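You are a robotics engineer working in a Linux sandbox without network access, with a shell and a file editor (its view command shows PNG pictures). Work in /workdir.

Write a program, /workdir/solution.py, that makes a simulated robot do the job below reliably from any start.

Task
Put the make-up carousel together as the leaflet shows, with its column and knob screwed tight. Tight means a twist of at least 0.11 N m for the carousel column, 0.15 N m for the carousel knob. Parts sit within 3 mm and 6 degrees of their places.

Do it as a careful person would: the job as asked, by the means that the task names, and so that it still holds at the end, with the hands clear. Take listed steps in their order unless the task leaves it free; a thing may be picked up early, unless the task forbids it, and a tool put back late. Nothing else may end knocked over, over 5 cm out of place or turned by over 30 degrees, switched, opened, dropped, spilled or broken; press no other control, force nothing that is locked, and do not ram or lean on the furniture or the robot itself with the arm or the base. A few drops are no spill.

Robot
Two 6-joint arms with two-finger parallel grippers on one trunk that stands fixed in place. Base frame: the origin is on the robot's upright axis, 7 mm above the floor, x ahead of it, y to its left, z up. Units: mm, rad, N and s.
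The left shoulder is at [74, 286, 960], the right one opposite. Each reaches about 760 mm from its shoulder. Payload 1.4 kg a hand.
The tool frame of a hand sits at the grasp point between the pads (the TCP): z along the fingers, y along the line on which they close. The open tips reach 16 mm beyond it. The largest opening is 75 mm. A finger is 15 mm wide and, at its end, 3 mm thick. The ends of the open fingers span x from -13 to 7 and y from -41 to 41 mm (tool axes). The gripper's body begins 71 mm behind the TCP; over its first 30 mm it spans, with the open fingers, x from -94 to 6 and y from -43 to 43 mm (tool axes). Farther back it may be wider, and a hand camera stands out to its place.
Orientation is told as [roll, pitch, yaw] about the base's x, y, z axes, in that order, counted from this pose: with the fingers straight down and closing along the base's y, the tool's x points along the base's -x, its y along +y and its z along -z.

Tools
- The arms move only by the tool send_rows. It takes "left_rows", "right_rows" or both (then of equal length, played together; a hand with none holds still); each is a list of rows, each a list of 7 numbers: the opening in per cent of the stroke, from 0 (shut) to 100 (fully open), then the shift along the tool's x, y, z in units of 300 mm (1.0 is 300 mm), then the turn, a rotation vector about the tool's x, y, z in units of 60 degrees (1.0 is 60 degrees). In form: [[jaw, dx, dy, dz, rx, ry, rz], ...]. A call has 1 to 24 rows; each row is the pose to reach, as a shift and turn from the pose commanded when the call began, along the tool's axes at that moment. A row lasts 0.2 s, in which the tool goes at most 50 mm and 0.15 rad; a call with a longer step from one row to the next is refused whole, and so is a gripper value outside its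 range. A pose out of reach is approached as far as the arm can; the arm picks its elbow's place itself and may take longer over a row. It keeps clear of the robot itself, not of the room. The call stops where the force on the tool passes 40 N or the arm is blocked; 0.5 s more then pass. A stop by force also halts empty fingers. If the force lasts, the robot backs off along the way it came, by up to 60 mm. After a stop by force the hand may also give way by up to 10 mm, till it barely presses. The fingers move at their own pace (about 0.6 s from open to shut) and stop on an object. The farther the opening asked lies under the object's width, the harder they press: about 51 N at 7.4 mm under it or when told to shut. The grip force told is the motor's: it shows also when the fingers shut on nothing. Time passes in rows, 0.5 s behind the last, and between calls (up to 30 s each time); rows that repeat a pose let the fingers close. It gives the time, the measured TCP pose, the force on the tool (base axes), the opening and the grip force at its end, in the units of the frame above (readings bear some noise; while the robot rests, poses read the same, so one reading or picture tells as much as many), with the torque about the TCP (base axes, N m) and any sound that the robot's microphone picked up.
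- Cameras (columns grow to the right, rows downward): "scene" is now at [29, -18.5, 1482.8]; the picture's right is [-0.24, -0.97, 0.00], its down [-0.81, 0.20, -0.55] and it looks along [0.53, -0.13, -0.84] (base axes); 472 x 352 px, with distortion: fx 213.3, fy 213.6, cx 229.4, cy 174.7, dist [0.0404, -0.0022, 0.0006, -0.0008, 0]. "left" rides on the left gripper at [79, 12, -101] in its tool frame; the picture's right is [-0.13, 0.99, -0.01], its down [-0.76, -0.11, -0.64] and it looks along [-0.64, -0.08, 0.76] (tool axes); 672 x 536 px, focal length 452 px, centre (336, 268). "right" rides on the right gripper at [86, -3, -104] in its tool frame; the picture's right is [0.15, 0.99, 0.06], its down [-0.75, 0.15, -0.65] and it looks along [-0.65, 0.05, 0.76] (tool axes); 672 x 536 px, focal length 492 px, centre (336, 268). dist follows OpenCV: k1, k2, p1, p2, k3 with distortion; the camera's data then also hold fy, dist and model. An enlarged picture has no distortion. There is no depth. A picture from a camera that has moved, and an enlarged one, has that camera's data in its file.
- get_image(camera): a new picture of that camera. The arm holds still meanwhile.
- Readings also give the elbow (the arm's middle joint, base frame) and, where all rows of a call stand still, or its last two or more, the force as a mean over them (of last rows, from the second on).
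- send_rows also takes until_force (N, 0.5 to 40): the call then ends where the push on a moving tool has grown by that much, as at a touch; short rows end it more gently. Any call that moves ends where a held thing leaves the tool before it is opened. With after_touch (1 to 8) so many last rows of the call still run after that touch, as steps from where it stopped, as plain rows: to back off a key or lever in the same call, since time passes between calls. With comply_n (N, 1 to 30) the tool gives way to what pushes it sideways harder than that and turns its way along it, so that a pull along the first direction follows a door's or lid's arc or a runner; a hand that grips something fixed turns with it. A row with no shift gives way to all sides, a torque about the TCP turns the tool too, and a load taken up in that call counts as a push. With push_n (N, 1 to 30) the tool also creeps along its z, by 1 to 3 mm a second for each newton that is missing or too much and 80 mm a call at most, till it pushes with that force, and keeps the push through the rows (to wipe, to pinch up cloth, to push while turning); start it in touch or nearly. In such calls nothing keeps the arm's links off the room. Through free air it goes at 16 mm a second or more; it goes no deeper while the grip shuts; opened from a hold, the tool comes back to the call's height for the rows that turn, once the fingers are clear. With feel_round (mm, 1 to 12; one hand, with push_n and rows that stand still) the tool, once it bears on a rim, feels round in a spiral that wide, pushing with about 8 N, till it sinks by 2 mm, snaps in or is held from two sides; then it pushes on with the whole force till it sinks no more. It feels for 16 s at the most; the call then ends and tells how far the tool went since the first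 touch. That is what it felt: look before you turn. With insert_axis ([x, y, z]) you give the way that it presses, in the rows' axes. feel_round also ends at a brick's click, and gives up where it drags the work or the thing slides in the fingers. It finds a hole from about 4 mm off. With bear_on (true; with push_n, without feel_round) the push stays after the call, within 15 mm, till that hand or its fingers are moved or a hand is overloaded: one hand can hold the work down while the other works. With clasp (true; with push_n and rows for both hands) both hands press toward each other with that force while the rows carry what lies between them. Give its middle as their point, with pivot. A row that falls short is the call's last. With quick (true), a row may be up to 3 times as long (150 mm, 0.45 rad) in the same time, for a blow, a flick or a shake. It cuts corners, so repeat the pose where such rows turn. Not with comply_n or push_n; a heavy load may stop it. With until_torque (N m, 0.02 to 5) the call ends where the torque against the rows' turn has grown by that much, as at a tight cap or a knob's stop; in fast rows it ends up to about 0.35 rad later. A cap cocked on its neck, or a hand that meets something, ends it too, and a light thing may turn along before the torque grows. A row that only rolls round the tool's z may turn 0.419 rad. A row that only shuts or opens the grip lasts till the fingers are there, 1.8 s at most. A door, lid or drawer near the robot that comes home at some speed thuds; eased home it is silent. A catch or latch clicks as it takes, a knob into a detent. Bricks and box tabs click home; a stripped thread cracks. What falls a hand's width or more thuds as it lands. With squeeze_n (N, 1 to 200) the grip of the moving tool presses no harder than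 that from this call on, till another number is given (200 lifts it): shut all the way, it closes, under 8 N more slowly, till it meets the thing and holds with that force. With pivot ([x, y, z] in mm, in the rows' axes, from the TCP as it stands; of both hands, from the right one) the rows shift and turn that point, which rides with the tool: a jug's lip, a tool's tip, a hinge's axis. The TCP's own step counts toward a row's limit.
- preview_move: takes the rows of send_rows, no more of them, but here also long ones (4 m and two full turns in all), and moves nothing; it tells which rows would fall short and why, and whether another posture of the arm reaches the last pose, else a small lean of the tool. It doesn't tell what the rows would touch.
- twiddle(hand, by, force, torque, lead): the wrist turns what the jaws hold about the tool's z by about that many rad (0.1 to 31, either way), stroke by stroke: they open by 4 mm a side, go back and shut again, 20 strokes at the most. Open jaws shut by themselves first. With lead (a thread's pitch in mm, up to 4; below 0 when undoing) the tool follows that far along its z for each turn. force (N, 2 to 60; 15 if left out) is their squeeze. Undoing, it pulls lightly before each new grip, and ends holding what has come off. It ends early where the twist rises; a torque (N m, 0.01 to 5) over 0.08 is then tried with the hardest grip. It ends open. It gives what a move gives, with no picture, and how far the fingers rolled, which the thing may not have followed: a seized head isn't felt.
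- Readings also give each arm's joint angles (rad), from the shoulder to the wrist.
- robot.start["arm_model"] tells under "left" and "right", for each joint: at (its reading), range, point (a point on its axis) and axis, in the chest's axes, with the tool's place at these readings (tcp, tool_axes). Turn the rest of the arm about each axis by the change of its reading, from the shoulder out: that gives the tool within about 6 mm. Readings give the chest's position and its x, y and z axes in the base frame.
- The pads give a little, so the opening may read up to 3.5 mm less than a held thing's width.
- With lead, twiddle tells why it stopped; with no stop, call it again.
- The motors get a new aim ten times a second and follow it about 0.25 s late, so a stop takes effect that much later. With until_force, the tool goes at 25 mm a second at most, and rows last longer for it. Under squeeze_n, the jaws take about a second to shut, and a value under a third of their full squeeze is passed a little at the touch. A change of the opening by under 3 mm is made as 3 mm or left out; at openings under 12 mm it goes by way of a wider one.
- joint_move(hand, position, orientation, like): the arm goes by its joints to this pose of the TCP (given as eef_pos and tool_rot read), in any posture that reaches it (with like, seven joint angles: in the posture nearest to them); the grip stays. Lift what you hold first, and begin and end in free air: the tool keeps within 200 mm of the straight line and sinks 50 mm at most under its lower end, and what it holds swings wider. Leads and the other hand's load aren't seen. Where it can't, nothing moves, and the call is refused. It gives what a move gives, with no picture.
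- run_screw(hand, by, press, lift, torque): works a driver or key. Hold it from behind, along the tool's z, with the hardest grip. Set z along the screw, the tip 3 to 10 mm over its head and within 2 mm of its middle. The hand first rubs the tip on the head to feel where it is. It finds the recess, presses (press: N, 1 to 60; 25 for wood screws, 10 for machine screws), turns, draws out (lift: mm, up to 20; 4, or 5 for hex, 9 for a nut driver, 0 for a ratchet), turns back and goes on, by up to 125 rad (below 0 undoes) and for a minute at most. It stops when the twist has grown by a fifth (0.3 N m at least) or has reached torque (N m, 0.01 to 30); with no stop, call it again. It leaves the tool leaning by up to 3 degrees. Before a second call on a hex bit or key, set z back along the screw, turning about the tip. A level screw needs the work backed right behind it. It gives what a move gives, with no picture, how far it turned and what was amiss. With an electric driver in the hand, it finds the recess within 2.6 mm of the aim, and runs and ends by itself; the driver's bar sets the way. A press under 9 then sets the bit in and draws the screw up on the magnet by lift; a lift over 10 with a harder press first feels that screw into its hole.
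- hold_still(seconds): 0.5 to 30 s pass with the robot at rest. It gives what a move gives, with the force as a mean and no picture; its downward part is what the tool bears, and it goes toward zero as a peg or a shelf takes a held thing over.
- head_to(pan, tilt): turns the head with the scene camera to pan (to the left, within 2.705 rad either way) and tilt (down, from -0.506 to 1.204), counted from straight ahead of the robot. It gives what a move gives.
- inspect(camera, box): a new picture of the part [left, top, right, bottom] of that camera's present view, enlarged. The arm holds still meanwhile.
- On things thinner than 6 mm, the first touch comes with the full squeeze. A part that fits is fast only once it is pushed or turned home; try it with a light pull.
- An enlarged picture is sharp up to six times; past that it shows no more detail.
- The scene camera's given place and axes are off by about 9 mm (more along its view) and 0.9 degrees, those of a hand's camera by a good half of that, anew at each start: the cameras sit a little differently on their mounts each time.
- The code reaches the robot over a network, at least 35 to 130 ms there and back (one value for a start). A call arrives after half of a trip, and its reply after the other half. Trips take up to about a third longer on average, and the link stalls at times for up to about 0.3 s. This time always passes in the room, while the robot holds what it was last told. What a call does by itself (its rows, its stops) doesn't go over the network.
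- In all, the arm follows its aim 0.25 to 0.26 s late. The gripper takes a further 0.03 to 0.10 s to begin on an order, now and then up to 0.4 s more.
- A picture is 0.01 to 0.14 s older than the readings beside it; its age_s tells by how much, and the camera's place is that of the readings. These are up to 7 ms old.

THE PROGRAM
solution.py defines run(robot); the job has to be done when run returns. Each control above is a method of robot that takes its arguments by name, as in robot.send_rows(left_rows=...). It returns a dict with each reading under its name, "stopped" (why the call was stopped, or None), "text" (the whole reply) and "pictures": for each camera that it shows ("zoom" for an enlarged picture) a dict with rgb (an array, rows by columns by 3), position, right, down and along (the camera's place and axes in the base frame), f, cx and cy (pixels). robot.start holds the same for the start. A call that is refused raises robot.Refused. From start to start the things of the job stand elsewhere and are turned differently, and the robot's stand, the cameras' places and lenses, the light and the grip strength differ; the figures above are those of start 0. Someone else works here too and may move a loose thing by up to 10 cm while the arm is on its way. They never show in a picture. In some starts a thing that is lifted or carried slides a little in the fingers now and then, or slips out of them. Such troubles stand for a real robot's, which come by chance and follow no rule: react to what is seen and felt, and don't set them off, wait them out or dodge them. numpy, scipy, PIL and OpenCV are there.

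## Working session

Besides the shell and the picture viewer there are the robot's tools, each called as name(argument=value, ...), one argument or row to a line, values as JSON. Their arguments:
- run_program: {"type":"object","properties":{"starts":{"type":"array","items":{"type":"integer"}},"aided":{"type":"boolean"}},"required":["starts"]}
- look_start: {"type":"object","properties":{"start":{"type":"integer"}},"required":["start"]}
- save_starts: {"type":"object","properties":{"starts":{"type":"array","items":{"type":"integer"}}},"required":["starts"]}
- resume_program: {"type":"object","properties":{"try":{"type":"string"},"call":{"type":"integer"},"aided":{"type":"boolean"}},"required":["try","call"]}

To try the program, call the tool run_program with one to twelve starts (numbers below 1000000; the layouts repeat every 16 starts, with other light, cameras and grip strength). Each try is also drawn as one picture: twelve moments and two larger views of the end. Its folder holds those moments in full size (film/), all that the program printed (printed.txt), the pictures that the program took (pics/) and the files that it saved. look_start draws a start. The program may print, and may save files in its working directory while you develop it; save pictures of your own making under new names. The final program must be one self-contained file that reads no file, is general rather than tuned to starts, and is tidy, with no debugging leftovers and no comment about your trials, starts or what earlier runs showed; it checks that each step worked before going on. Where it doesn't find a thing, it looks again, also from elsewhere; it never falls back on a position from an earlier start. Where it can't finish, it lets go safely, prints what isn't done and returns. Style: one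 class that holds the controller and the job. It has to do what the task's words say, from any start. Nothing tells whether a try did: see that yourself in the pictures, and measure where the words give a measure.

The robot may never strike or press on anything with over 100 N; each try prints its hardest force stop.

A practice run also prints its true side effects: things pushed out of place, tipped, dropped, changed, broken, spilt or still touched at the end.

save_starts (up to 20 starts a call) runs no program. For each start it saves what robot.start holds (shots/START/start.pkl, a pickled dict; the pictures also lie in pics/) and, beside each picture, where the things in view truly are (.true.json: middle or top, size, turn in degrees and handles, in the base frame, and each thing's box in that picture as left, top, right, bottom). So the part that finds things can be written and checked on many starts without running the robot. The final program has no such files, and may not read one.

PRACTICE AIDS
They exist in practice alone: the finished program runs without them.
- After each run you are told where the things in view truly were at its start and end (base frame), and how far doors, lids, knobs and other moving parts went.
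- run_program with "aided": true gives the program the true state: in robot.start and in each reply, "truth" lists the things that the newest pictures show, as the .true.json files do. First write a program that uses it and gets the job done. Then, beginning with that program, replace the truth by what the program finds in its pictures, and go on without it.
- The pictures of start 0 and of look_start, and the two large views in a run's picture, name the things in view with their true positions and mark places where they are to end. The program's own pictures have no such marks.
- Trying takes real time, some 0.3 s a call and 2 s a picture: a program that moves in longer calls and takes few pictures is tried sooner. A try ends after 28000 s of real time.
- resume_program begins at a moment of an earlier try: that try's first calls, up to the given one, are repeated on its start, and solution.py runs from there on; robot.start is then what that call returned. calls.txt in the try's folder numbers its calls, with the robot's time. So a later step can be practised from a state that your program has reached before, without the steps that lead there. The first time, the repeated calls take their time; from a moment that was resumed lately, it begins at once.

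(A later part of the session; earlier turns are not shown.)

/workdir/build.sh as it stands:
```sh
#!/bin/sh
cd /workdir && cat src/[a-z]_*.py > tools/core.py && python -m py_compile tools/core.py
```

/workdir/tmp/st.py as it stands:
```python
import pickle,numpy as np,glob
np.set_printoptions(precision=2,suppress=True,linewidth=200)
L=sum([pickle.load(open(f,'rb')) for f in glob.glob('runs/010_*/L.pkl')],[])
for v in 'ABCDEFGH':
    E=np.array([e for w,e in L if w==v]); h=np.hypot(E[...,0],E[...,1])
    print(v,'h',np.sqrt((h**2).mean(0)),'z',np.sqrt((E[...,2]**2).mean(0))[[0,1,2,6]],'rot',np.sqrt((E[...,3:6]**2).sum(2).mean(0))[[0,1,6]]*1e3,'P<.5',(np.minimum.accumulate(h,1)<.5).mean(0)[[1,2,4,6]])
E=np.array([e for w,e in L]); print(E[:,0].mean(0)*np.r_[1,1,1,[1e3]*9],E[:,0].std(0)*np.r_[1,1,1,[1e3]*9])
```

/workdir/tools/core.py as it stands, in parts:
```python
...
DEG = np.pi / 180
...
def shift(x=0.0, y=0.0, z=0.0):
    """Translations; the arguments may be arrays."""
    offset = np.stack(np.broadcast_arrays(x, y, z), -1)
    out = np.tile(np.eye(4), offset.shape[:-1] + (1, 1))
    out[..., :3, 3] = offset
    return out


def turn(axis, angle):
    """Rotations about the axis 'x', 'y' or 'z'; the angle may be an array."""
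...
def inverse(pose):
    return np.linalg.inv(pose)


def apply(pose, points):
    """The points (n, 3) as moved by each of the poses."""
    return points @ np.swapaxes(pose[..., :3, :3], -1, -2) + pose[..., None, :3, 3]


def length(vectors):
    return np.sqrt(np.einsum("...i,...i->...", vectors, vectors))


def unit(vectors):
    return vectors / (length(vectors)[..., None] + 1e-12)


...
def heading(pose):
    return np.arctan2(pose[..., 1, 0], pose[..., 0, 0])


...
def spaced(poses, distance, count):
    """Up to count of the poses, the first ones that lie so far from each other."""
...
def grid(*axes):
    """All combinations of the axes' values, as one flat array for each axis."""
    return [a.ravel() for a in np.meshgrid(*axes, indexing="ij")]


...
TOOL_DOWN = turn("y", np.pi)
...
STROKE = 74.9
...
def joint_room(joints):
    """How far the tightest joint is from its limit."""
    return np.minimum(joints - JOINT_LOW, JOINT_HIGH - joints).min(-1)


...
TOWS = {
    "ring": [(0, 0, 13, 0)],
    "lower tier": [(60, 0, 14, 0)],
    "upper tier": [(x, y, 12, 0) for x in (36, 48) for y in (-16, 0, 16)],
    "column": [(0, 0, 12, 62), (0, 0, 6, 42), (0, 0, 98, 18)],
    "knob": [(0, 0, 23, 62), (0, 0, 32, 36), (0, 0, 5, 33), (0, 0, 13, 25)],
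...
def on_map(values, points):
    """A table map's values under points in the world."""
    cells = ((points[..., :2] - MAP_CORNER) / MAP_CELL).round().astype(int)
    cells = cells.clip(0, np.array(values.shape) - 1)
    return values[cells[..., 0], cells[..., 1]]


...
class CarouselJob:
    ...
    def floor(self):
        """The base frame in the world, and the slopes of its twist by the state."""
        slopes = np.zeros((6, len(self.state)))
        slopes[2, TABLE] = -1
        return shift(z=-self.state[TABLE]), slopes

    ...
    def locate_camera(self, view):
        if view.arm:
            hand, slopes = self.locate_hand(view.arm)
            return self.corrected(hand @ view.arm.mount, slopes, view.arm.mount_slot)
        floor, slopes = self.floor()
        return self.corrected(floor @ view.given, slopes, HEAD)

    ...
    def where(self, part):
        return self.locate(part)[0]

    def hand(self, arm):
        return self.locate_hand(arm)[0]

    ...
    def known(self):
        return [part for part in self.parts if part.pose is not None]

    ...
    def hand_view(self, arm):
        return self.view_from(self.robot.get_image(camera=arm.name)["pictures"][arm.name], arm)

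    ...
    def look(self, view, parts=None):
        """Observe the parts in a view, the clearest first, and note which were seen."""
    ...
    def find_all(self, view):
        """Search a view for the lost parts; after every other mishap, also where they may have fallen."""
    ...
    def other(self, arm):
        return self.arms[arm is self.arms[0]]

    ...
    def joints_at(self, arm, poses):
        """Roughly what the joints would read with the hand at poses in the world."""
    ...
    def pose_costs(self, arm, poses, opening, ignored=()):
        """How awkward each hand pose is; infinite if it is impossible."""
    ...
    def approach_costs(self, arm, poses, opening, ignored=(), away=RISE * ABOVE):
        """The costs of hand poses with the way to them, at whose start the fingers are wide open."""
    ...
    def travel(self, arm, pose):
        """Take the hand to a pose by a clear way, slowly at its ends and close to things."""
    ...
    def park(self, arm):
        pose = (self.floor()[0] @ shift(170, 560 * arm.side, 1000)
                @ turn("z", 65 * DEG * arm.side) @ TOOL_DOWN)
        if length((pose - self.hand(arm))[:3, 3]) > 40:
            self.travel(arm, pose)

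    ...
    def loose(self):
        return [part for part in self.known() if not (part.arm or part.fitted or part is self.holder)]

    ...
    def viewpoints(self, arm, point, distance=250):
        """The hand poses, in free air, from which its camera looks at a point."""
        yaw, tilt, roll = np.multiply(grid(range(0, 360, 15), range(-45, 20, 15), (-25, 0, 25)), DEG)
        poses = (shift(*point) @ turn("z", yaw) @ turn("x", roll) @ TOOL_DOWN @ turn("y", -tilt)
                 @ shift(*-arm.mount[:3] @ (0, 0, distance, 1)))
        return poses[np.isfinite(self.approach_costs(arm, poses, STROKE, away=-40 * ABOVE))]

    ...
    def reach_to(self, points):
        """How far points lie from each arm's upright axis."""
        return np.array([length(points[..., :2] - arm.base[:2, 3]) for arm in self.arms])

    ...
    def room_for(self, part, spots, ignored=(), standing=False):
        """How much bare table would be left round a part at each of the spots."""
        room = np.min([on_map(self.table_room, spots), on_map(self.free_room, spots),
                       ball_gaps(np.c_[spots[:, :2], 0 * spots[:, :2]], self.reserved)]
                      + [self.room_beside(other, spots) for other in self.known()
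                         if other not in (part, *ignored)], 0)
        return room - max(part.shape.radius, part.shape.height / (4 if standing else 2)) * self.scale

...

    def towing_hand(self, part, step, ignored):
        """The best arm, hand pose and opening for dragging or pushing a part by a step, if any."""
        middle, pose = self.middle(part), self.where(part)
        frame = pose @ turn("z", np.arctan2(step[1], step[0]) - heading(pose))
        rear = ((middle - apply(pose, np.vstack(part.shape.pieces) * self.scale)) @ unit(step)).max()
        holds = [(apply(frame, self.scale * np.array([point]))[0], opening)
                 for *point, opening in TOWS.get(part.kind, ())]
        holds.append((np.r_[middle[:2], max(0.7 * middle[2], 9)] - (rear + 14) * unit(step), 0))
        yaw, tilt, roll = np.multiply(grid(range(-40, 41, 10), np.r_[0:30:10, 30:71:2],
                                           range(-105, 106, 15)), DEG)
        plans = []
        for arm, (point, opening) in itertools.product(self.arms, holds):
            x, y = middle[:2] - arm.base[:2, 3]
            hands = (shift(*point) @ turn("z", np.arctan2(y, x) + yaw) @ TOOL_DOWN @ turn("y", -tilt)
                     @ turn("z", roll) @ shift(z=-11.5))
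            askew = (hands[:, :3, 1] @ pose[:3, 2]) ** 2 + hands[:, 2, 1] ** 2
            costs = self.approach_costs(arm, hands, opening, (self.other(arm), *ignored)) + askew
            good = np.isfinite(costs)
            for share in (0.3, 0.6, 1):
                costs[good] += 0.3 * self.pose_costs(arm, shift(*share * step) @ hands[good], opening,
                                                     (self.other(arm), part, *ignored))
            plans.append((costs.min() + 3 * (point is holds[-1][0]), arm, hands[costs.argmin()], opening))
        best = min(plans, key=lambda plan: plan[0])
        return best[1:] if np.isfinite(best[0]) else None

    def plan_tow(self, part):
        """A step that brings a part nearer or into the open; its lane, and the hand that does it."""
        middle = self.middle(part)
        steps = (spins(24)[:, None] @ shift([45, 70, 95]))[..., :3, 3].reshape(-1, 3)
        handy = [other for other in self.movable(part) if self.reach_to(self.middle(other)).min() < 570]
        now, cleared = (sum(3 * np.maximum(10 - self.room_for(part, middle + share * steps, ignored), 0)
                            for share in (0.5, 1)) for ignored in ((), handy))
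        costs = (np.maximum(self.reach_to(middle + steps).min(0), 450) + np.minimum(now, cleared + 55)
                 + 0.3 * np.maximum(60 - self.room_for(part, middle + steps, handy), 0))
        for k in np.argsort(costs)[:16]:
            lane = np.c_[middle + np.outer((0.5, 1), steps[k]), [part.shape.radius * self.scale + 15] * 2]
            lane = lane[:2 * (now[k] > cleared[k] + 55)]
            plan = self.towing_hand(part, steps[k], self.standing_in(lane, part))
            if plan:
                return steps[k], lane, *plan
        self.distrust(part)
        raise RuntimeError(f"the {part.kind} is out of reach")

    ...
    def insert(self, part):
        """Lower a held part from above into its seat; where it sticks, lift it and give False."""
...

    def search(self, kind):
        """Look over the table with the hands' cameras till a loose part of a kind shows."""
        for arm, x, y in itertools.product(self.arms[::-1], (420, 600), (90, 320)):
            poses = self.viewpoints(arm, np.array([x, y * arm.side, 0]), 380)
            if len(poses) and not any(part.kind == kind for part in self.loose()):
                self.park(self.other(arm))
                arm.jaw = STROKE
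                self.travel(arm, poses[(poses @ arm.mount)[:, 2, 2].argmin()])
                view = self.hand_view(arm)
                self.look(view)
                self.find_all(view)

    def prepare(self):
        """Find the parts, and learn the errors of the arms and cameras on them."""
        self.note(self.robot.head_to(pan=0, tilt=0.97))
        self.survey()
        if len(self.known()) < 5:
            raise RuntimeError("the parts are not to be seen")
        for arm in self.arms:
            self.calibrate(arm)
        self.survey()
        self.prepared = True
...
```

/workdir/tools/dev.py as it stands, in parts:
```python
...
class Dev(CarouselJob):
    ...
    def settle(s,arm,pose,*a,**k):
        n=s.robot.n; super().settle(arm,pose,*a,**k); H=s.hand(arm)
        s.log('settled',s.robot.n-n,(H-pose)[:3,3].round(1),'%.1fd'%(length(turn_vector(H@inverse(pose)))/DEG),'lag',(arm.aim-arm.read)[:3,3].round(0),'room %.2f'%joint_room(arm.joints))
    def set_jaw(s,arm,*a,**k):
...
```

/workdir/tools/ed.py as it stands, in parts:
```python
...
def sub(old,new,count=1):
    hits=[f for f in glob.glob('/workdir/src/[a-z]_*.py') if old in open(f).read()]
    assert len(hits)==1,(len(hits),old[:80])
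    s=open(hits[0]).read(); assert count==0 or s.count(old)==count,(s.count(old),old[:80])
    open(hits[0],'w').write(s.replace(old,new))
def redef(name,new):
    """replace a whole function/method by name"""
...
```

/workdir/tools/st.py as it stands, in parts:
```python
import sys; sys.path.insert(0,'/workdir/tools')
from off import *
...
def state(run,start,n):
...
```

View /workdir/tmp/a.png

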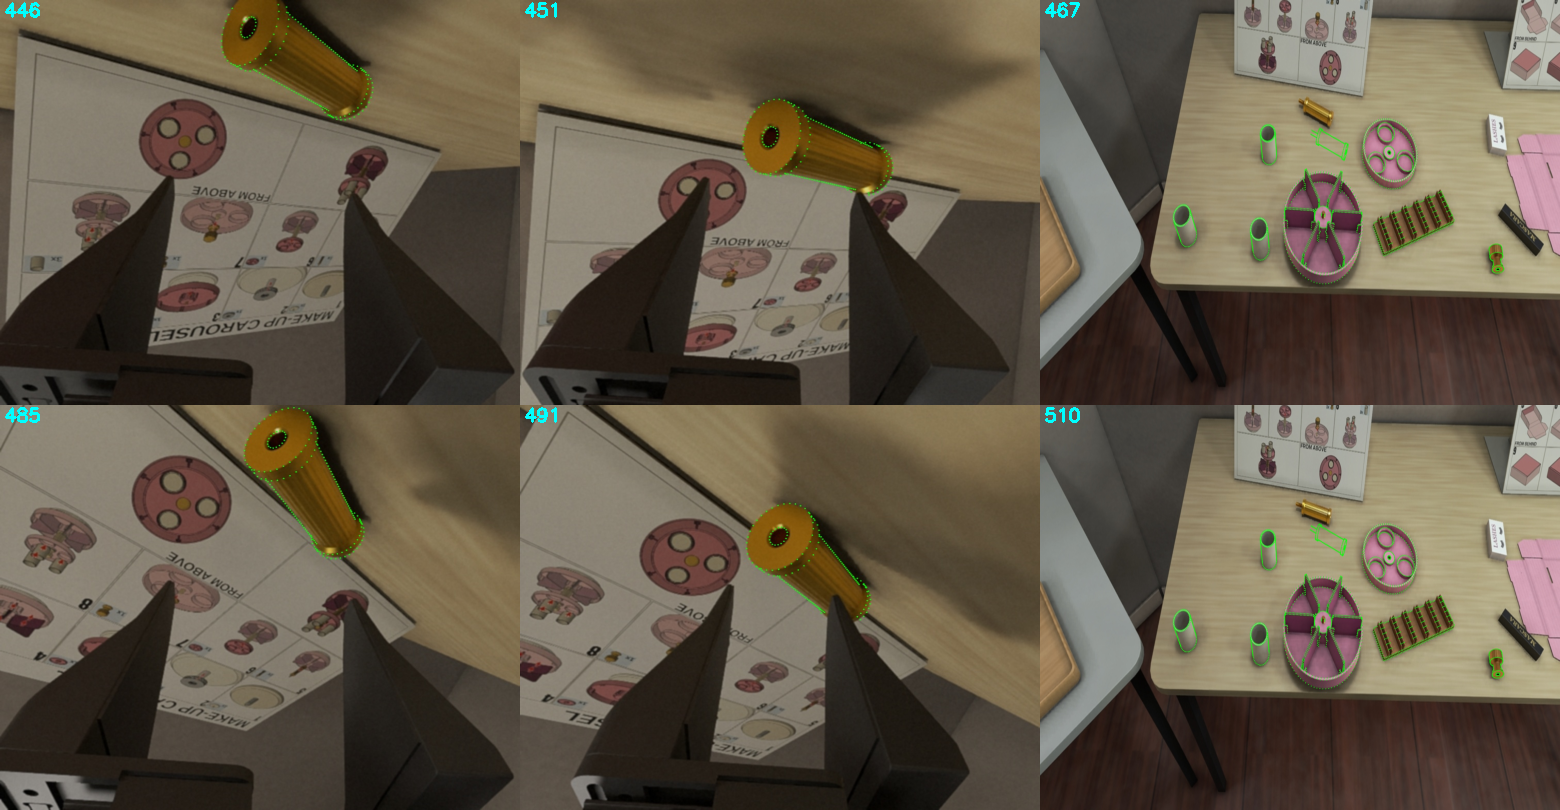

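```bash
cd /workdir && sed -n '395,556p' src/a_geometry.py
```

```text
    rays, centres = points - eye, balls[:, :3] - eye
    along = unit(rays) @ centres.T
    missed = length(centres) ** 2 - along ** 2
    return ((missed < (balls[:, 3] * 1.1 + 1.5) ** 2) & (along > 30)
            & (along < length(rays)[:, None])).any(1)


def make_shape(colour, tubes=(), boxes=(), circles=(), lines=(), walls=(), marks=(), fold=1):
    """A part at scale 1, standing on its origin.

    Its body is made of tubes (x, y, inner and outer radius, bottom, top) and of
    boxes (yaw, low corner, high corner). Its outline is made of circles (radius,
    z), of the flanks of round walls (radius and z at both ends), and of lines and
    marks, which come fold times round the axis. The marks tell how it is turned.
    """
    tubes, boxes = np.reshape(tubes, (-1, 6)), np.reshape(boxes, (-1, 7))
    marks = all_round(marks, fold)
    edges = np.vstack([marks, all_round(lines, fold)] + [circle_edge(*circle) for circle in circles])
    radius, height = length(edges[:, :2]).max(), max([*tubes[:, 5], *boxes[:, 6]])
    shape = Record(colour=colour, tubes=tubes, boxes=boxes, edges=edges, marks=len(marks),
                   walls=walls, fold=fold, radius=radius, height=height)
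    points = np.random.default_rng(0).uniform((-radius, -radius, 0), (radius, radius, height),
                                              (4000, 3))
    shape.inside = points[distance_to(shape, points) < -0.5][:60]
    shape.pieces = [np.vstack([circle_edge(outer, z)[:, :3] for z in heights]) + (x, y, 0)
                    for x, y, _, outer, *heights in tubes] or [edges[:, :3]]
    return shape


def rib_edges():
    edges = []
    for side, (root, end) in itertools.product((1, -1), ((20, 27), (91, 84))):
        edges.append(segment_edge((root, side * 5.25, 28), (end, side * 5.25, 28), 2.3))
        edges += [segment_edge((end, side * y, 4), (end, side * y, z), 5)
                  for y, z in ((5.15, 28), (1.75, 24))]
    return edges


def face_edges(corners, spacing):
    """Edges through corners (x, z) of a divider's face, and their mirror images."""
    return [segment_edge((side * a[0], 1.5, a[1]), (side * b[0], 1.5, b[1]), spacing)
            for a, b in zip(corners, corners[1:]) for side in (1, -1)]


def holder_edges():
    edges = [segment_edge(start + (z,), (100, 30, z), 4)
             for start in ((-100, 30), (100, -30)) for z in (0, 8)]
    return edges + [segment_edge((x, -30, 22), (x, 30, 22), 9)
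                    for x in np.r_[HOLDER_SLOTS + 1.75, HOLDER_SLOTS + 5.15]]


HOLDER_SLOTS = np.arange(-85, 86, 34)
# The lower tier's heading at which a divider points to either side, where a hand can hold it.
SIDEWAYS = 87 * DEG
SEAT_OFFSET = 47.0
SLOT_OFFSET = 55.5
SEATS = spins(3) @ shift(SEAT_OFFSET, 0, 4)
SLOTS = spins(6) @ shift(SLOT_OFFSET, 0, 4)
SHAPES = {
    "foot": make_shape(
        "pale", tubes=[(0, 0, 0, 72, 0, 8), (0, 0, 0, 66, 8, 14), (0, 0, 0, 8, 13, 45),
                       (0, 0, 0, 5.4, 44, 48)],
        circles=[(72, 0), (72, 8), (66, 14), (5.4, 48)], walls=[(8, 16, 8, 44)]),
    "ring": make_shape(
        "pale", tubes=[(0, 0, 8.5, 24, 0, 11)], circles=[(24, 11), (8.5, 11), (8.5, 0)]),
    "lower tier": make_shape(
        "pink", tubes=[(0, 0, 0, 94, 0, 4), (0, 0, 91, 94, 0, 28), (0, 0, 0, 20, 0, 36),
                       (0, 0, 0, 4, 35, 48)],
        boxes=[(k * 60 * DEG, r, y, 4, r + 7, y + 3.4, 27)
               for k in range(6) for r in (20, 84) for y in (-5.15, 1.75)],
        circles=[(94, 0), (94, 28), (91, 28), (91, 4), (20, 36)], walls=[(4, 37, 4, 46)],
        marks=rib_edges(), fold=6),
    "divider": make_shape(
        "plum", boxes=[(0, -35, -1.5, 0, 35, 1.5, 45), (0, -31, -1.5, 0, 31, 1.5, 50)],
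        lines=face_edges([(0, 0), (35, 0), (35, 44)], 3) + face_edges([(29, 50), (0, 50)], 3),
        marks=face_edges([(34.8, 45.6), (33.24, 48.24), (30.6, 49.8)], 3), fold=2),
    "column": make_shape(
        "gold", tubes=[(0, 0, 0, 15, 0, 6), (0, 0, 0, 12.6, 1, 83), (0, 0, 0, 15, 78, 84),
                       (0, 0, 0, 3.8, 83, 108)],
        circles=[(15, 0), (15, 6), (15, 78), (15, 84), (4, 0)],
        walls=[(15, 0, 15, 6), (12.8, 7, 12.8, 77), (15, 78, 15, 84), (3.8, 85, 3.8, 107)]),
    "upper tier": make_shape(
        "pink", tubes=[(0, 0, 4.35, 74, 0, 4), (0, 0, 71, 74, 0, 20), (0, 0, 4.35, 15, 0, 10)]
        + [(*seat[:2, 3], 22, 24, 3, 13) for seat in SEATS],
        circles=[(74, 0), (74, 20), (71, 20), (71, 4), (15, 10), (4.35, 10)],
        marks=[circle_edge(24, 13, SEAT_OFFSET), circle_edge(20.6, 4, SEAT_OFFSET)], fold=3),
    "knob": make_shape(
        "gold", tubes=[(0, 0, 0, 12, 0, 3), (0, 0, 0, 8, 1, 41), (0, 0, 0, 13.6, 22, 37)],
        circles=[(12, 0), (13.6, 22), (13.6, 37), (4, 0)],
        walls=[(12, 2.8, 8, 8), (8, 8, 8, 18), (13.65, 22, 13.65, 37)]),
    "cup": make_shape(
        "pale", tubes=[(0, 0, 17.8, 20, 0, 60), (0, 0, 0, 20, 0, 3)],
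        circles=[(20, 60), (17.8, 60), (20, 0)], walls=[(20, 0, 20, 60)]),
    "holder": make_shape(
        "wood", boxes=[(0, -100, -30, 0, 100, 30, 8)]
        + [(0, x - 5.15, -30, 7, x + 5.15, 30, 22) for x in HOLDER_SLOTS],
        lines=holder_edges(), fold=2),
}
COUNTS = {"divider": 6, "cup": 3}
# The parts that go on the foot, in the leaflet's order: what carries them, their seats on
# it, how high over its seat a part meets what guides it, and how far it is screwed down.
PLACES = {
    "ring": Record(on="foot", seats=shift(z=[14]), mouth=34, thread=0),
    "lower tier": Record(on="foot", seats=shift(z=[24.5]) @ turn("z", SIDEWAYS), mouth=23, thread=0),
    "divider": Record(on="lower tier", seats=SLOTS, mouth=24, thread=0),
    "column": Record(on="lower tier", seats=shift(z=[36]), mouth=12, thread=5),
    "upper tier": Record(on="lower tier", seats=shift(z=120) @ spins(12)[[1, 3]], mouth=24, thread=0),
    "knob": Record(on="lower tier", seats=shift(z=[130]), mouth=14, thread=7.5),
    "cup": Record(on="upper tier", seats=SEATS, mouth=9, thread=0),
}


def make_style(contacts, width, opening, squeeze, pad=(-1.5, 10), fold=24, steepest=(-30, 50),
               costs=0, rolls=(0,)):
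    """A style of gripping a part.

    The pad's point (tool x and z) comes to one of the contacts, whose y axis is
    the line of closing, turned in fold ways round the part. The hand may lean
    about that line within the steepest tilts, in degrees. The costs rank the
    contacts. With a roll, the hand comes askew to a plate and swings it into line.
    """
    tilts = np.arange(steepest[0], steepest[1] + 1, 10) * DEG
    return Record(contacts=np.reshape(contacts, (-1, 1, 4, 4)), costs=np.reshape(costs, (-1, 1)),
                  width=width, opening=opening, squeeze=squeeze, spins=spins(fold),
                  rolls=turn("x", np.radians(rolls)),
                  hands=TOOL_DOWN @ turn("y", -tilts) @ shift(-pad[0], 0, -pad[1]))


# Grips on a divider: over its top edge, over another edge, or from edge to edge.
OVER_TOP = [make_style(shift([0, -20, 20], 0, 38), 3, 12.5, 20, fold=2, costs=(0, 0.6, 0.6)),
            make_style(shift([0, -26, 26], 0, 43), 3, 9, 20, fold=2, costs=(0, 0.6, 0.6)),
            make_style(shift([0, -20, 20], 0, 41), 3, 25, 20, fold=2, costs=(0, 0.6, 0.6),
                       rolls=(0, -33, 33))]
OVER_SIDE = make_style([shift(z=25) @ turn("y", angle * DEG) @ shift([-15, 0, 15], 0, half - 9)
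                        for angle, half in ((90, 35), (180, 25))], 3, 15, 20, fold=2)
OVER_SIDE_ASKEW = Record(**{**vars(OVER_SIDE), "opening": 25, "rolls": OVER_TOP[-1].rolls})
EDGE_TO_EDGE = make_style(shift([0, -12, 12], 0, 25)[:, None] @ turn("x", 90 * DEG) @ spins(2), 50, 62,
                          15, pad=(4.9, 15.5), fold=2, steepest=(0, 50), costs=(0, 0, 1, 1, 1, 1))


# For each part, the styles of gripping it in the order in which they are tried.
STYLES = {
    "foot": [make_style(shift(z=30), 16, 40, 30)],
    "ring": [make_style(shift(z=7), 48, 66, 12, pad=(1.5, 12.5), steepest=(-10, 50))],
    "lower tier": [make_style(shift(z=18) @ turn("z", 90 * DEG), 54, 70, 30, fold=6)],
    "divider": [*OVER_TOP, OVER_SIDE, OVER_SIDE_ASKEW, EDGE_TO_EDGE],
    "column": [make_style(shift(z=[24, 45, 64, 81]), 27, 46, 40, pad=(0, 9), steepest=(-130, 140),
                         costs=(0.1, 0, 0, 0.3))],
    "upper tier": [make_style(spins(24)[4:9, None] @ shift(0, 72.5, 14) @ spins(2), 3, 18, 40,
                             pad=(0, 10), fold=3)],
    "knob": [make_style(shift(z=30), 27, 46, 40, pad=(0, 9), steepest=(-130, 140))],
    "cup": [make_style(shift(z=45), 40, 58, 8, steepest=(-130, 140))],
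}
# Where the fingertips can drag a part along its x axis, and how far they open to get there.
TOWS = {
    "ring": [(0, 0, 13, 0)],
    "lower tier": [(60, 0, 14, 0)],
    "upper tier": [(x, y, 12, 0) for x in (36, 48) for y in (-16, 0, 16)],
    "column": [(0, 0, 12, 62), (0, 0, 6, 42), (0, 0, 98, 18)],
    "knob": [(0, 0, 23, 62), (0, 0, 32, 36), (0, 0, 5, 33), (0, 0, 13, 25)],
    "cup": [(0, 0, 30, 74), (0, 0, 50, 60), (0, 0, 10, 60)],
}
```

```bash
cd /workdir && grep -n "def resume" -A22 tools/dev.py | cut -c1-200; grep -n "def spaced" -A12 src/*.py | cut -c1-160; grep -n "^JOINT_\|^ELBOW\|^ATTEMPTS\|^RISE\|^MOST" src/*.py; cat tools/ed.py | head -30
```

```text
100:def resume(robot):
101-    import glob
102-    """resume from the checkpoint named in /workdir/tmp/resume.txt whose time matches"""
103-    best=None
104-    for f in open('/workdir/tmp/resume.txt').read().split():
105-        d=pickle.load(open(f,'rb'))[1]; e=abs(d['reply']['time_s']-robot.start['time_s'])+length(np.subtract(d['reply']['right_eef_pos'],robot.start['right_eef_pos']))*10
106-        if best is None or e<best[0]: best=(e,f)
107-    main(robot,best[1])
108-
109-# staged drops: /workdir/tmp/stage.json {start: [[kind, nth carry of that kind, dx, dy], ...]}
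110-import json
111-try: STAGE=json.load(open('/workdir/tmp/stage.json')).get(os.getcwd().split('start')[-1].split('_')[0],[])
112-except Exception: STAGE=[]
113-def _insert(s,part):
114-    arm=part.arm; s.carried=getattr(s,'carried',{}); n=s.carried[part.kind]=s.carried.get(part.kind,0)+1
115-    for kind,nth,dx,dy in STAGE:
116-        if (kind,nth)==(part.kind,n):
117-            s.move(arm,shift(dx,dy)@s.hand(arm))
118-            s.log('STAGED drop',kind,s.middle(part).round())
119-            arm.jaw=min(arm.opening+20,STROKE); s.play(arm,[arm.aim]*2)
120-            s.move(arm,shift(z=30)@s.hand(arm)); arm.jaw=0; s.play(arm,[arm.aim])
121-            s.log('RAISE staged drop of',kind); e=RuntimeError('staged drop'); e.told=1; raise e
122-    return _ins(s,part)
src/a_geometry.py:113:def spaced(poses, distance, count):
src/a_geometry.py-114-    """Up to count of the poses, the first ones that lie so far from each other."""
src/a_geometry.py-115-    chosen = []
src/a_geometry.py-116-    while len(poses) and len(chosen) < count:
src/a_geometry.py-117-        chosen.append(poses[0])
src/a_geometry.py-118-        poses = poses[length((poses - poses[0])[:, :3, 3]) > distance]
src/a_geometry.py-119-    return chosen
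src/a_geometry.py-120-
src/a_geometry.py-121-
src/a_geometry.py-122-def grid(*axes):
src/a_geometry.py-123-    """All combinations of the axes' values, as one flat array for each axis."""
src/a_geometry.py-124-    return [a.ravel() for a in np.meshgrid(*axes, indexing="ij")]
src/a_geometry.py-125-
src/a_geometry.py:129:JOINT_AXES = "zyyyxz"
src/a_geometry.py:134:JOINT_LOW = np.array([-1.5, -0.65, 0.24, -1.28, -1.52, -2.04])
src/a_geometry.py:135:JOINT_HIGH = np.array([1.5, 2.04, 2.12, 1.73, 1.52, 2.04])
src/a_geometry.py:136:JOINT_USUAL = np.array([0, 0.5, 1.26, 0.74, 0, 0])
src/a_geometry.py:148:JOINT_ERRORS = 0.01 * np.array([
src/c_estimate.py:13:JOINT_SPARE, RISE, PINCH = 0.06, 65, 19
src/c_estimate.py:16:ATTEMPTS, MOST_STEPS, REGRASP_COST = 6, 40, 6
"""tiny edit helper: sub(file, old, new)"""
import glob
def sub(old,new,count=1):
    hits=[f for f in glob.glob('/workdir/src/[a-z]_*.py') if old in open(f).read()]
    assert len(hits)==1,(len(hits),old[:80])
    s=open(hits[0]).read(); assert count==0 or s.count(old)==count,(s.count(old),old[:80])
    open(hits[0],'w').write(s.replace(old,new))
def redef(name,new):
    """replace a whole function/method by name"""
    import re
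    for f in glob.glob('/workdir/src/[a-z]_*.py'):
        L=open(f).read().split('\n')
        for i,l in enumerate(L):
            m=re.match(r'( *)def '+name+r'\(',l)
            if m and len(m.group(1))<=4:
                ind=len(m.group(1)); j=i+1
                while j<len(L) and (not L[j].strip() or len(L[j])-len(L[j].lstrip())>ind): j+=1
                if new.strip():
                    while not L[j-1].strip(): j-=1
                L[i:j]=new.strip('\n').split('\n') if new.strip() else []
                open(f,'w').write('\n'.join(L)); return
    raise KeyError(name)
```

```bash
cd /workdir && python - <<'P'
import sys; sys.path.insert(0,'tools')
from ed import *
redef('search','''
    def search(self, kind):
        """Look down with the hands' cameras till a loose part of a kind shows, first behind the others."""
        eye = self.locate_camera(self.overview)[0][:3, 3]
        rays = [self.middle(part) - eye for part in self.known()]
        spots = [*(eye - ray * eye[2] / ray[2] for ray in rays),
                 *((x, y, 0) for y in (-520, -320, -90, 90, 320) for x in (420, 600))]
        for spot in np.array(spaced(shift(*np.transpose(spots)), 90, 20))[:, :3, 3]:
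            if any(part.kind == kind for part in self.loose()):
                return
            arm = self.arms[self.reach_to(spot).argmin()]
            poses = self.viewpoints(arm, spot, 350)
            if len(poses):
                self.park(self.other(arm))
                arm.jaw = STROKE
                slants = (poses @ arm.mount)[:, 2, 2] + 0.02 * self.mishaps * self.random.random(len(poses))
                self.travel(arm, poses[slants.argmin()])
                view = self.hand_view(arm)
                self.look(view)
                self.find_all(view)
''')
redef('towing_hand','''
    def towing_hand(self, part, step, ignored):
        """The best arm, hand pose and opening for dragging or pushing a part by a step, if any."""
        middle, pose = self.middle(part), self.where(part)
        frame = pose @ turn("z", np.arctan2(step[1], step[0]) - heading(pose))
        rear = ((middle - apply(pose, np.vstack(part.shape.pieces) * self.scale)) @ unit(step)).max()
        holds = [(apply(frame, self.scale * np.array([point]))[0], opening)
                 for *point, opening in TOWS.get(part.kind, ())]
        holds.append((np.r_[middle[:2], max(0.7 * middle[2], 9)] - (rear + 14) * unit(step), 0))
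        yaw, tilt, roll = np.multiply(grid(range(-40, 41, 10), np.r_[0:30:10, 30:71:2],
                                           range(-105, 106, 15)), DEG)
        plans = []
        for arm, (point, opening) in itertools.product(self.arms, holds):
            x, y = middle[:2] - arm.base[:2, 3]
            hands = (shift(*point) @ turn("z", np.arctan2(y, x) + yaw) @ TOOL_DOWN @ turn("y", -tilt)
                     @ turn("z", roll) @ shift(z=-11.5))
            skew = np.arcsin(abs(hands[:, :3, 1] @ pose[:3, 2]).clip(0, 1))
            # A lying part that is pinched askew near its end rolls out of the fingers.
            bite = ((part.shape.height / 2 - length(point - middle)) * np.cos(skew)
                    - part.shape.radius * np.sin(skew))
            costs = (self.approach_costs(arm, hands, opening, (self.other(arm), *ignored))
                     + np.sin(skew) ** 2 + hands[:, 2, 1] ** 2 + (opening > 0) * np.clip(2 - bite / 7, 0, 2.5))
            good = np.isfinite(costs)
            for share in (0.3, 0.6, 1):
                costs[good] += 0.3 * self.pose_costs(arm, shift(*share * step) @ hands[good], opening,
                                                     (self.other(arm), part, *ignored))
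            plans.append((costs.min() + 3 * (point is holds[-1][0]), arm, hands[costs.argmin()], opening))
        best = min(plans, key=lambda plan: plan[0])
        return best[1:] if np.isfinite(best[0]) else None
''')
sub('''"column": [(0, 0, 12, 62), (0, 0, 6, 42), (0, 0, 98, 18)],''','''"column": [(0, 0, 32, 75), (0, 0, 22, 70), (0, 0, 12, 62), (0, 0, 6, 42), (0, 0, 62, 70), (0, 0, 98, 18)],''')
P
./build.sh; grep -a -H -E " tow (column|knob|cup)" runs/0{21,32,37,38,39}_*/log.txt | sed -E 's/runs\/0?//; s/_start/ /; s/\/log.txt: */ /' | awk '{print $1,$2,$3,$6}' > tmp/tows.txt; wc -l tmp/tows.txt
cat > tmp/i1.py <<'P'
import sys; sys.path.insert(0,'/workdir/tools')
from st import *
import time
for l in open('/workdir/tmp/tows.txt'):
    r,s,n,kind=l.split(); r,s,n=int(r),int(s),int(n)
    vs=sorted(int(f[-8:-4]) for f in glob.glob(f'/workdir/runs/{r:03d}_start{s}/v*.pkl'))
    try: j,v=state(r,s,min(x for x in vs if x>n))
    except Exception as e: print(l.strip(),'load',repr(e)[:50]); continue
    j.mishaps=0; j.distrust=lambda p:None
    ps=[p for p in j.loose() if p.kind==kind]
    if not ps: continue
    p=max(ps,key=lambda p:j.reach_to(j.middle(p)).min())
    t=time.time()
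    try: step,lane,arm,hand,op=j.plan_tow(p)
    except Exception as e: print(l.strip(),j.middle(p).round(),repr(e)[:60]); continue
    pt=inverse(j.where(p))@hand@(0,0,11.5,1)
    print(l.strip(),j.middle(p).round(),arm.name,op,pt[:3].round(),'skew %.0f'%(np.arcsin(abs(hand[:3,1]@j.where(p)[:3,2]))/DEG),'yz %.2f'%hand[2,1],'room %.2f'%joint_room(j.joints_at(arm,hand)),step.round(),'%.1fs'%(time.time()-t))
P
timeout 550 python tmp/i1.py 2>&1 | tail -40 | cut -c1-170
```

```text
44 tmp/tows.txt
32 72 728 knob [659. -50.  14.] right 36 [ 0.  0. 33.] skew 15 yz -0.20 room 0.29 [-67. -67.   0.] 2.4s
32 74 707 knob [707.  30.  13.] left 62 [-0.  0. 22.] skew 12 yz 0.00 room 0.25 [-82.  47.   0.] 0.3s
32 75 442 column [750. -47.  16.] right 42 [-0. -0.  6.] skew 35 yz -0.21 room 0.12 [-39. -22.   0.] 1.7s
32 75 462 column [733. -70.  16.] right 42 [ 0. -0.  6.] skew 1 yz -0.19 room 0.09 [-82. -47.   0.] 0.4s
32 75 983 cup [664.  89.  31.] left 74 [ 0.  0. 31.] skew 0 yz 0.00 room 0.50 [-82.  47.   0.] 1.2s
32 75 1062 cup [663.  89.  31.] left 74 [ 0.  0. 31.] skew 0 yz 0.00 room 0.49 [-82.  47.   0.] 1.2s
32 75 1177 cup [663.  89.  31.] left 74 [-0.  0. 31.] skew 0 yz 0.00 room 0.51 [-82.  47.   0.] 1.2s
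32 76 1346 cup [427.  73.  20.] left 74 [ 0. -0. 30.] skew 70 yz -0.32 room 0.33 [48. 82.  0.] 1.9s
37 1000 705 knob [653. -39.  14.] left 33 [0. 0. 5.] skew 32 yz 0.00 room 0.23 [-82. -47.   0.] 0.9s
37 1000 772 knob [581. -90.  13.] right 36 [ 0. -0. 33.] skew 40 yz 0.00 room 0.40 [-48. -82.   0.] 1.7s
37 1000 861 knob [671. -71.  14.] right 36 [ 0. -0. 33.] skew 1 yz 0.50 room 0.11 [-82. -47.   0.] 0.7s
37 1003 564 column [743. -52.  16.] right 42 [ 0. -0.  6.] skew 13 yz -0.38 room 0.08 [-67. -67.   0.] 0.5s
37 1008 708 knob [417.  16.  15.] right 36 [ 0.  0. 34.] skew 7 yz -0.16 room 0.62 [-92. -25.   0.] 17.8s
37 1027 412 column [696.   2.  15.] left 18 [ 0. -0. 95.] skew 0 yz 0.59 room 0.31 [-82.  47.   0.] 0.7s
37 1027 981 cup [ 762. -221.   19.] right 74 [ 0. -0. 29.] skew 33 yz -0.22 room 0.12 [-95.   0.   0.] 0.2s
37 1027 1005 cup [ 762. -221.   19.] right 74 [-0.  0. 29.] skew 33 yz -0.22 room 0.11 [-95.   0.   0.] 0.3s
37 1027 1030 cup [ 847. -240.   20.] RuntimeError('the cup is out of reach')
37 1027 1074 cup [ 846. -240.   20.] RuntimeError('the cup is out of reach')
37 1027 1118 cup [ 847. -240.   20.] RuntimeError('the cup is out of reach')
37 1027 1125 cup [ 846. -240.   20.] RuntimeError('the cup is out of reach')
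37 1027 1131 cup [ 846. -240.   20.] RuntimeError('the cup is out of reach')
37 1027 1137 cup [ 846. -240.   20.] RuntimeError('the cup is out of reach')
37 1027 1143 cup [ 846. -240.   20.] RuntimeError('the cup is out of reach')
37 1027 1149 cup [ 846. -240.   20.] RuntimeError('the cup is out of reach')
37 1064 676 knob [655. -50.  14.] right 36 [ 0.  0. 33.] skew 34 yz 0.00 room 0.15 [-82. -47.   0.] 0.9s
38 1017 682 knob [391. -18.  14.] left 36 [ 0. -0. 33.] skew 31 yz -0.50 room 0.11 [18. 68.  0.] 15.1s
38 1018 643 knob [710.  53.  13.] left 62 [ 0.  0. 22.] skew 13 yz 0.00 room 0.28 [-92.  25.   0.] 0.3s
38 1019 445 column [753. -47.  15.] right 42 [ 0. -0.  6.] skew 35 yz -0.21 room 0.12 [-39. -22.   0.] 1.6s
38 1019 465 column [745. -80.  16.] right 42 [-0.  0.  6.] skew 25 yz 0.20 room 0.26 [-68. -18.   0.] 0.4s
38 1056 671 knob [422.  19.  14.] right 36 [ 0. -0. 34.] skew 2 yz -0.37 room 0.52 [-39.  22.   0.] 3.2s
38 1061 680 knob [512. -46.  14.] right 25 [ 0. -0. 13.] skew 1 yz 0.24 room 0.55 [-92. -25.   0.] 2.7s
39 101 746 knob [517. -40.  14.] right 62 [-0.  0. 23.] skew 10 yz 0.24 room 0.72 [ -0. -95.   0.] 3.1s
39 1019 492 column [752. -46.  16.] right 62 [ 0. -0. 12.] skew 34 yz -0.21 room 0.06 [-39. -22.   0.] 2.1s
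39 1019 511 column [738. -70.  16.] right 42 [-0. -0.  6.] skew 3 yz -0.36 room 0.29 [-82. -47.   0.] 0.4s
39 104 644 knob [651. -37.  14.] left 33 [-0. -0.  5.] skew 22 yz 0.20 room 0.29 [-82. -47.   0.] 0.9s
39 106 710 knob [716.  28.  13.] left 36 [-0.  0. 31.] skew 4 yz 0.20 room 0.28 [-82.  47.   0.] 0.2s
39 107 444 column [745. -52.  16.] right 62 [ 0. -0. 12.] skew 44 yz 0.00 room 0.11 [-61. -35.   0.] 1.1s
39 107 483 column [766. -50.  18.] right 42 [0. 0. 6.] skew 33 yz -0.43 room 0.08 [-61. -35.   0.] 1.1s
```

```bash
cd /workdir && cat > tmp/i2.py <<'P'
import sys; sys.path.insert(0,'/workdir/tools')
from st import *
for r,s,n in ((39,107,446),(39,1019,494),(38,1019,447)):
    vs=sorted(int(f[-8:-4]) for f in glob.glob(f'/workdir/runs/{r:03d}_start{s}/v*.pkl'))
    j,v=state(r,s,min(x for x in vs if x>=n)); j.mishaps=0; p=j.column; arm=j.arms[1]; pose=j.where(p); middle=j.middle(p)
    print(r,s,'scale',round(j.scale,3),'axis',pose[:3,2].round(2),'base',pose[:3,3].round(),'shoulder',(j.floor()[0]@arm.base)[:3,3].round())
    yaw,tilt,roll=np.multiply(grid(range(-60,61,5),np.r_[0:30:10,30:81:2],range(-105,106,15)),DEG)
    for z,op in ((42,75),(32,75),(22,70),(17,66),(12,62),(6,42)):
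        point=apply(pose,np.array([[0,0,z*j.scale]]))[0]; x,y=middle[:2]-arm.base[:2,3]
        hands=shift(*point)@turn('z',np.arctan2(y,x)+yaw)@TOOL_DOWN@turn('y',-tilt)@turn('z',roll)@shift(z=-11.5)
        room=joint_room(j.joints_at(arm,hands)); a=np.isfinite(j.pose_costs(arm,hands,op,(p,))); b=np.isfinite(j.pose_costs(arm,hands,op)); c=np.isfinite(j.approach_costs(arm,hands,op))
        k=room.argmax(); skew=np.arcsin(abs(hands[:,:3,1]@pose[:3,2]))/DEG
        print(z,op,'maxroom %.2f'%room.max(),(np.r_[yaw[k],tilt[k],roll[k]]/DEG).round(),'reach',(room>JOINT_SPARE).sum(),'table',a.sum(),'part',b.sum(),'approach',c.sum(), 'tilts',(tilt[a]/DEG).max().round() if a.any() else None, 'minskew',skew[c].min().round() if c.any() else None, 'free',on_map(j.free_room,point[None]).round())
P
python tmp/i2.py; grep -n "def hand_balls" -A28 src/a_geometry.py; grep -n "ABOVE\b.*=" -B2 -A3 src/*.py | head -20;  grep -n "def backed_off" -A6 src/*.py
```

```text
39 107 scale 1.037 axis [0.44 0.9  0.  ] base [ 720. -102.   16.] shoulder [  60. -300.  218.]
42 75 maxroom 0.50 [-15.  76.  75.] reach 1862 table 0 part 0 approach 0 tilts None minskew None free [98.]
32 75 maxroom 0.57 [-15.  76.  75.] reach 2251 table 0 part 0 approach 0 tilts None minskew None free [102.]
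22 70 maxroom 0.62 [ 10.  72. -75.] reach 2655 table 3 part 3 approach 3 tilts 56.0 minskew 30.0 free [108.]
17 66 maxroom 0.65 [ 10.  74. -60.] reach 2830 table 6 part 6 approach 6 tilts 56.0 minskew 29.0 free [107.]
12 62 maxroom 0.67 [ 10.  70. -75.] reach 3028 table 12 part 12 approach 10 tilts 56.0 minskew 29.0 free [109.]
6 42 maxroom 0.69 [ 10.  72. -60.] reach 3267 table 20 part 8 approach 8 tilts 56.0 minskew 17.0 free [111.]
39 1019 scale 1.035 axis [0.43 0.9  0.  ] base [728. -96.  15.] shoulder [  60. -300.  218.]
42 75 maxroom 0.49 [-15.  76.  75.] reach 1626 table 0 part 0 approach 0 tilts None minskew None free [108.]
32 75 maxroom 0.56 [-15.  76.  75.] reach 2010 table 0 part 0 approach 0 tilts None minskew None free [111.]
22 70 maxroom 0.62 [-15.  76.  60.] reach 2391 table 0 part 0 approach 0 tilts None minskew None free [115.]
17 66 maxroom 0.65 [ 10.  72. -75.] reach 2588 table 0 part 0 approach 0 tilts None minskew None free [117.]
12 62 maxroom 0.67 [ 10.  70. -75.] reach 2777 table 1 part 1 approach 1 tilts 54.0 minskew 34.0 free [117.]
6 42 maxroom 0.69 [ 10.  72. -60.] reach 3006 table 4 part 2 approach 2 tilts 54.0 minskew 30.0 free [119.]
38 1019 scale 1.038 axis [0.43 0.9  0.  ] base [729. -97.  15.] shoulder [  60. -300.  219.]
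42 75 maxroom 0.47 [-15.  76.  75.] reach 1530 table 0 part 0 approach 0 tilts None minskew None free [109.]
32 75 maxroom 0.54 [-15.  76.  75.] reach 1912 table 0 part 0 approach 0 tilts None minskew None free [111.]
22 70 maxroom 0.61 [-15.  74.  75.] reach 2296 table 0 part 0 approach 0 tilts None minskew None free [116.]
17 66 maxroom 0.63 [ 10.  72. -75.] reach 2486 table 0 part 0 approach 0 tilts None minskew None free [115.]
12 62 maxroom 0.66 [ 10.  70. -75.] reach 2690 table 0 part 0 approach 0 tilts None minskew None free [117.]
6 42 maxroom 0.68 [ 10.  72. -60.] reach 2891 table 3 part 2 approach 2 tilts 54.0 minskew 30.0 free [120.]
247:def hand_balls(opening, camera):
248-    """Balls (x, y, z, radius) that fill the hand, in tool axes."""
249-    balls = []
250-    for z, thickness, back, count in (
251-            (14.4, 3.2, -6.5, 4), (11, 3.7, -10, 4), (7, 4.4, -13, 4), (2.5, 5.2, -17.5, 4),
252-            (-3, 6.1, -22, 4), (-9, 7.2, -28, 4), (-16, 9.5, -34, 4), (-24, 12.8, -41, 4),
253-            (-34, 17, -52, 3), (-46, 22, -78, 4), (-62, 34, -94, 4)):
254-        radius = thickness / 2
255-        for x, side in zip(*grid(np.linspace(6.5 - radius, back + radius, count), (1, -1))):
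256-            balls.append((x, side * (opening / 2 + radius), z, radius))
257-    balls += [(x, y, -73, 23) for x, y in zip(*grid((-76, -43, -11), (-29, 0, 29)))]
258-    balls += [(-44, 0, -108, 33), (-44, 0, -135, 36), (-44, 0, -167, 42)]
259-    balls += [(x, camera[1] * x / 80, -124, 11) for x in (0, 20, 40, 60)]
260-    balls += [(camera[0] + 5, camera[1], camera[2] - 18, 18)]
261-    return np.array(balls, float)
262-
263-
264-def arm_balls(frames):
265-    """Balls (x, y, z, radius) that fill an arm's links."""
266-    return np.concatenate([move_balls(frames[k], balls) for k, balls in enumerate(LINK_BALLS, 1)], -2)
267-
268-
269-def backed_off(hand, away):
270-    """Hand poses, drawn away by (up, back): square to their line of closing, and along the fingers."""
271-    closing = hand[..., :3, 1]
272-    out = hand.copy()
273-    out[..., :3, 3] += away[0] * unit(UP - closing * closing[..., 2:]) - away[1] * hand[..., :3, 2]
274-    return out
275-
src/c_estimate.py-12-FOREIGN_HEIGHT, TRUNK_RADIUS, ARMS_APART = 28, 140, 12
src/c_estimate.py-13-JOINT_SPARE, RISE, PINCH = 0.06, 65, 19
src/c_estimate.py:14:ABOVE, BEHIND, ALONG = np.array([(1, 0), (0.1, 1), (0, 1)])
src/c_estimate.py-15-PITCH, MOST_TURNS, SNUG, TIGHT = 1.25, 12, 0.22, 0.42
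src/c_estimate.py-16-ATTEMPTS, MOST_STEPS, REGRASP_COST = 6, 40, 6
src/c_estimate.py-17-# The detours that are tried first, as changes of the joints midway, early and late on a way.
src/a_geometry.py:269:def backed_off(hand, away):
src/a_geometry.py-270-    """Hand poses, drawn away by (up, back): square to their line of closing, and along the fingers."""
src/a_geometry.py-271-    closing = hand[..., :3, 1]
src/a_geometry.py-272-    out = hand.copy()
src/a_geometry.py-273-    out[..., :3, 3] += away[0] * unit(UP - closing * closing[..., 2:]) - away[1] * hand[..., :3, 2]
src/a_geometry.py-274-    return out
src/a_geometry.py-275-
```

```bash
cd /workdir && python - <<'P'
import sys; sys.path.insert(0,'tools')
from ed import *
redef('towing_hand','''
    def towing_hand(self, part, step, ignored):
        """The best arm, hand pose and opening for dragging or pushing a part by a step, if any."""
        middle, pose = self.middle(part), self.where(part)
        frame = pose @ turn("z", np.arctan2(step @ pose[:3, 1], step @ pose[:3, 0]))
        rear = ((middle - apply(pose, np.vstack(part.shape.pieces) * self.scale)) @ unit(step)).max()
        holds = [(apply(frame, self.scale * np.array([point]))[0], opening,
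                  0 if opening else 5 * abs(unit(step) @ pose[:3, 2]))
                 for *point, opening in TOWS.get(part.kind, ())]
        holds.append((np.r_[middle[:2], max(0.7 * middle[2], 9)] - (rear + 14) * unit(step), 0, 5))
        yaw, tilt, roll = np.multiply(grid(range(-40, 41, 10), np.r_[0:30:10, 30:71:2],
                                           range(-105, 106, 15)), DEG)
        plans = []
        for arm, (point, opening, cost) in itertools.product(self.arms, holds):
            x, y = middle[:2] - arm.base[:2, 3]
            hands = (shift(*point) @ turn("z", np.arctan2(y, x) + yaw) @ TOOL_DOWN @ turn("y", -tilt)
                     @ turn("z", roll) @ shift(z=-11.5))
            skew = np.arcsin(abs(hands[:, :3, 1] @ pose[:3, 2]).clip(0, 1))
            # A lying part that is pinched askew near its end rolls out of the fingers.
            bite = ((part.shape.height / 2 - length(point - middle)) * np.cos(skew)
                    - part.shape.radius * np.sin(skew))
            costs = (self.approach_costs(arm, hands, opening, (self.other(arm), *ignored))
                     + np.sin(skew) ** 2 + hands[:, 2, 1] ** 2 + (opening > 0) * np.clip(2 - bite / 5, 0, 3))
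            good = np.isfinite(costs)
            for share in (0.3, 0.6, 1):
                costs[good] += 0.3 * self.pose_costs(arm, shift(*share * step) @ hands[good], opening,
                                                     (self.other(arm), part, *ignored))
            plans.append((cost + costs.min(), arm, hands[costs.argmin()], opening))
        best = min(plans, key=lambda plan: plan[0])
        return best[1:] if np.isfinite(best[0]) else None
''')
sub('''"column": [(0, 0, 32, 75), (0, 0, 22, 70), (0, 0, 12, 62), (0, 0, 6, 42), (0, 0, 62, 70), (0, 0, 98, 18)],''',
'''"column": [(0, 0, 24, 70), (0, 0, 12, 62), (0, 0, 6, 42), (0, 0, 98, 18), (-27, 0, 8, 0), (-27, 0, 78, 0)],''')
sub('''                 + 0.3 * np.maximum(60 - self.room_for(part, middle + steps, handy), 0))
''','''                 + 0.3 * np.maximum(60 - self.room_for(part, middle + steps, handy), 0)
                 + 0.6 * abs(steps @ self.where(part)[:3, 2]) * (part is self.column))
''')
P
./build.sh; grep column tmp/tows.txt > tmp/t.txt; grep knob tmp/tows.txt | head -8 >> tmp/t.txt; cp tmp/tows.txt tmp/tows_all.txt; cp tmp/t.txt tmp/tows.txt; timeout 550 python tmp/i1.py 2>&1 | tail -40 | cut -c1-170
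```

```text
32 75 442 column [750. -47.  16.] right 42 [-0. -0.  6.] skew 35 yz -0.21 room 0.12 [-43.  12.   0.] 1.4s
32 75 462 column [733. -70.  16.] right 0 [ -0. -28.   8.] skew 38 yz 0.72 room 0.29 [-68.  18.   0.] 0.5s
37 1003 564 column [743. -52.  16.] right 0 [ -1. -28.   8.] skew 2 yz -0.61 room 0.17 [-68. -18.   0.] 2.0s
37 1027 412 column [696.   2.  15.] left 18 [ 0.  0. 95.] skew 5 yz 0.54 room 0.32 [-92.  25.   0.] 0.7s
38 1019 445 column [753. -47.  15.] right 42 [ 0. -0.  6.] skew 35 yz -0.21 room 0.12 [-45.   0.   0.] 1.5s
38 1019 465 column [745. -80.  16.] right 0 [  1. -28.   8.] skew 5 yz -0.38 room 0.19 [-70.   0.   0.] 0.9s
39 1019 492 column [752. -46.  16.] right 62 [ 0. -0. 12.] skew 34 yz -0.21 room 0.06 [-43. -12.   0.] 2.2s
39 1019 511 column [738. -70.  16.] right 0 [ -0. -28.   8.] skew 38 yz 0.72 room 0.29 [-61.  35.   0.] 0.5s
39 107 444 column [745. -52.  16.] right 0 [ -0. -28.   8.] skew 3 yz -0.60 room 0.09 [-70.   0.   0.] 1.4s
39 107 483 column [766. -50.  18.] right 42 [0. 0. 6.] skew 33 yz -0.43 room 0.08 [-61. -35.   0.] 1.9s
32 72 728 knob [659. -50.  14.] right 36 [ 0. -0. 33.] skew 2 yz -0.35 room 0.15 [-67. -67.   0.] 2.4s
32 74 707 knob [707.  30.  13.] left 36 [ 0. -0. 31.] skew 3 yz 0.20 room 0.30 [-82.  47.   0.] 0.3s
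37 1000 705 knob [653. -39.  14.] left 33 [0. 0. 5.] skew 32 yz 0.00 room 0.23 [-82. -47.   0.] 0.9s
37 1000 772 knob [581. -90.  13.] right 36 [ 0. -0. 33.] skew 40 yz 0.00 room 0.40 [-48. -82.   0.] 1.7s
37 1000 861 knob [671. -71.  14.] right 36 [ 0. -0. 33.] skew 1 yz 0.50 room 0.11 [-82. -47.   0.] 0.7s
37 1008 708 knob [417.  16.  15.] right 36 [ 0.  0. 34.] skew 7 yz -0.16 room 0.62 [-92. -25.   0.] 18.6s
37 1064 676 knob [655. -50.  14.] right 36 [ 0.  0. 33.] skew 34 yz 0.00 room 0.15 [-82. -47.   0.] 0.9s
38 1017 682 knob [391. -18.  14.] left 36 [ 0. -0. 33.] skew 31 yz -0.50 room 0.11 [18. 68.  0.] 14.4s
```

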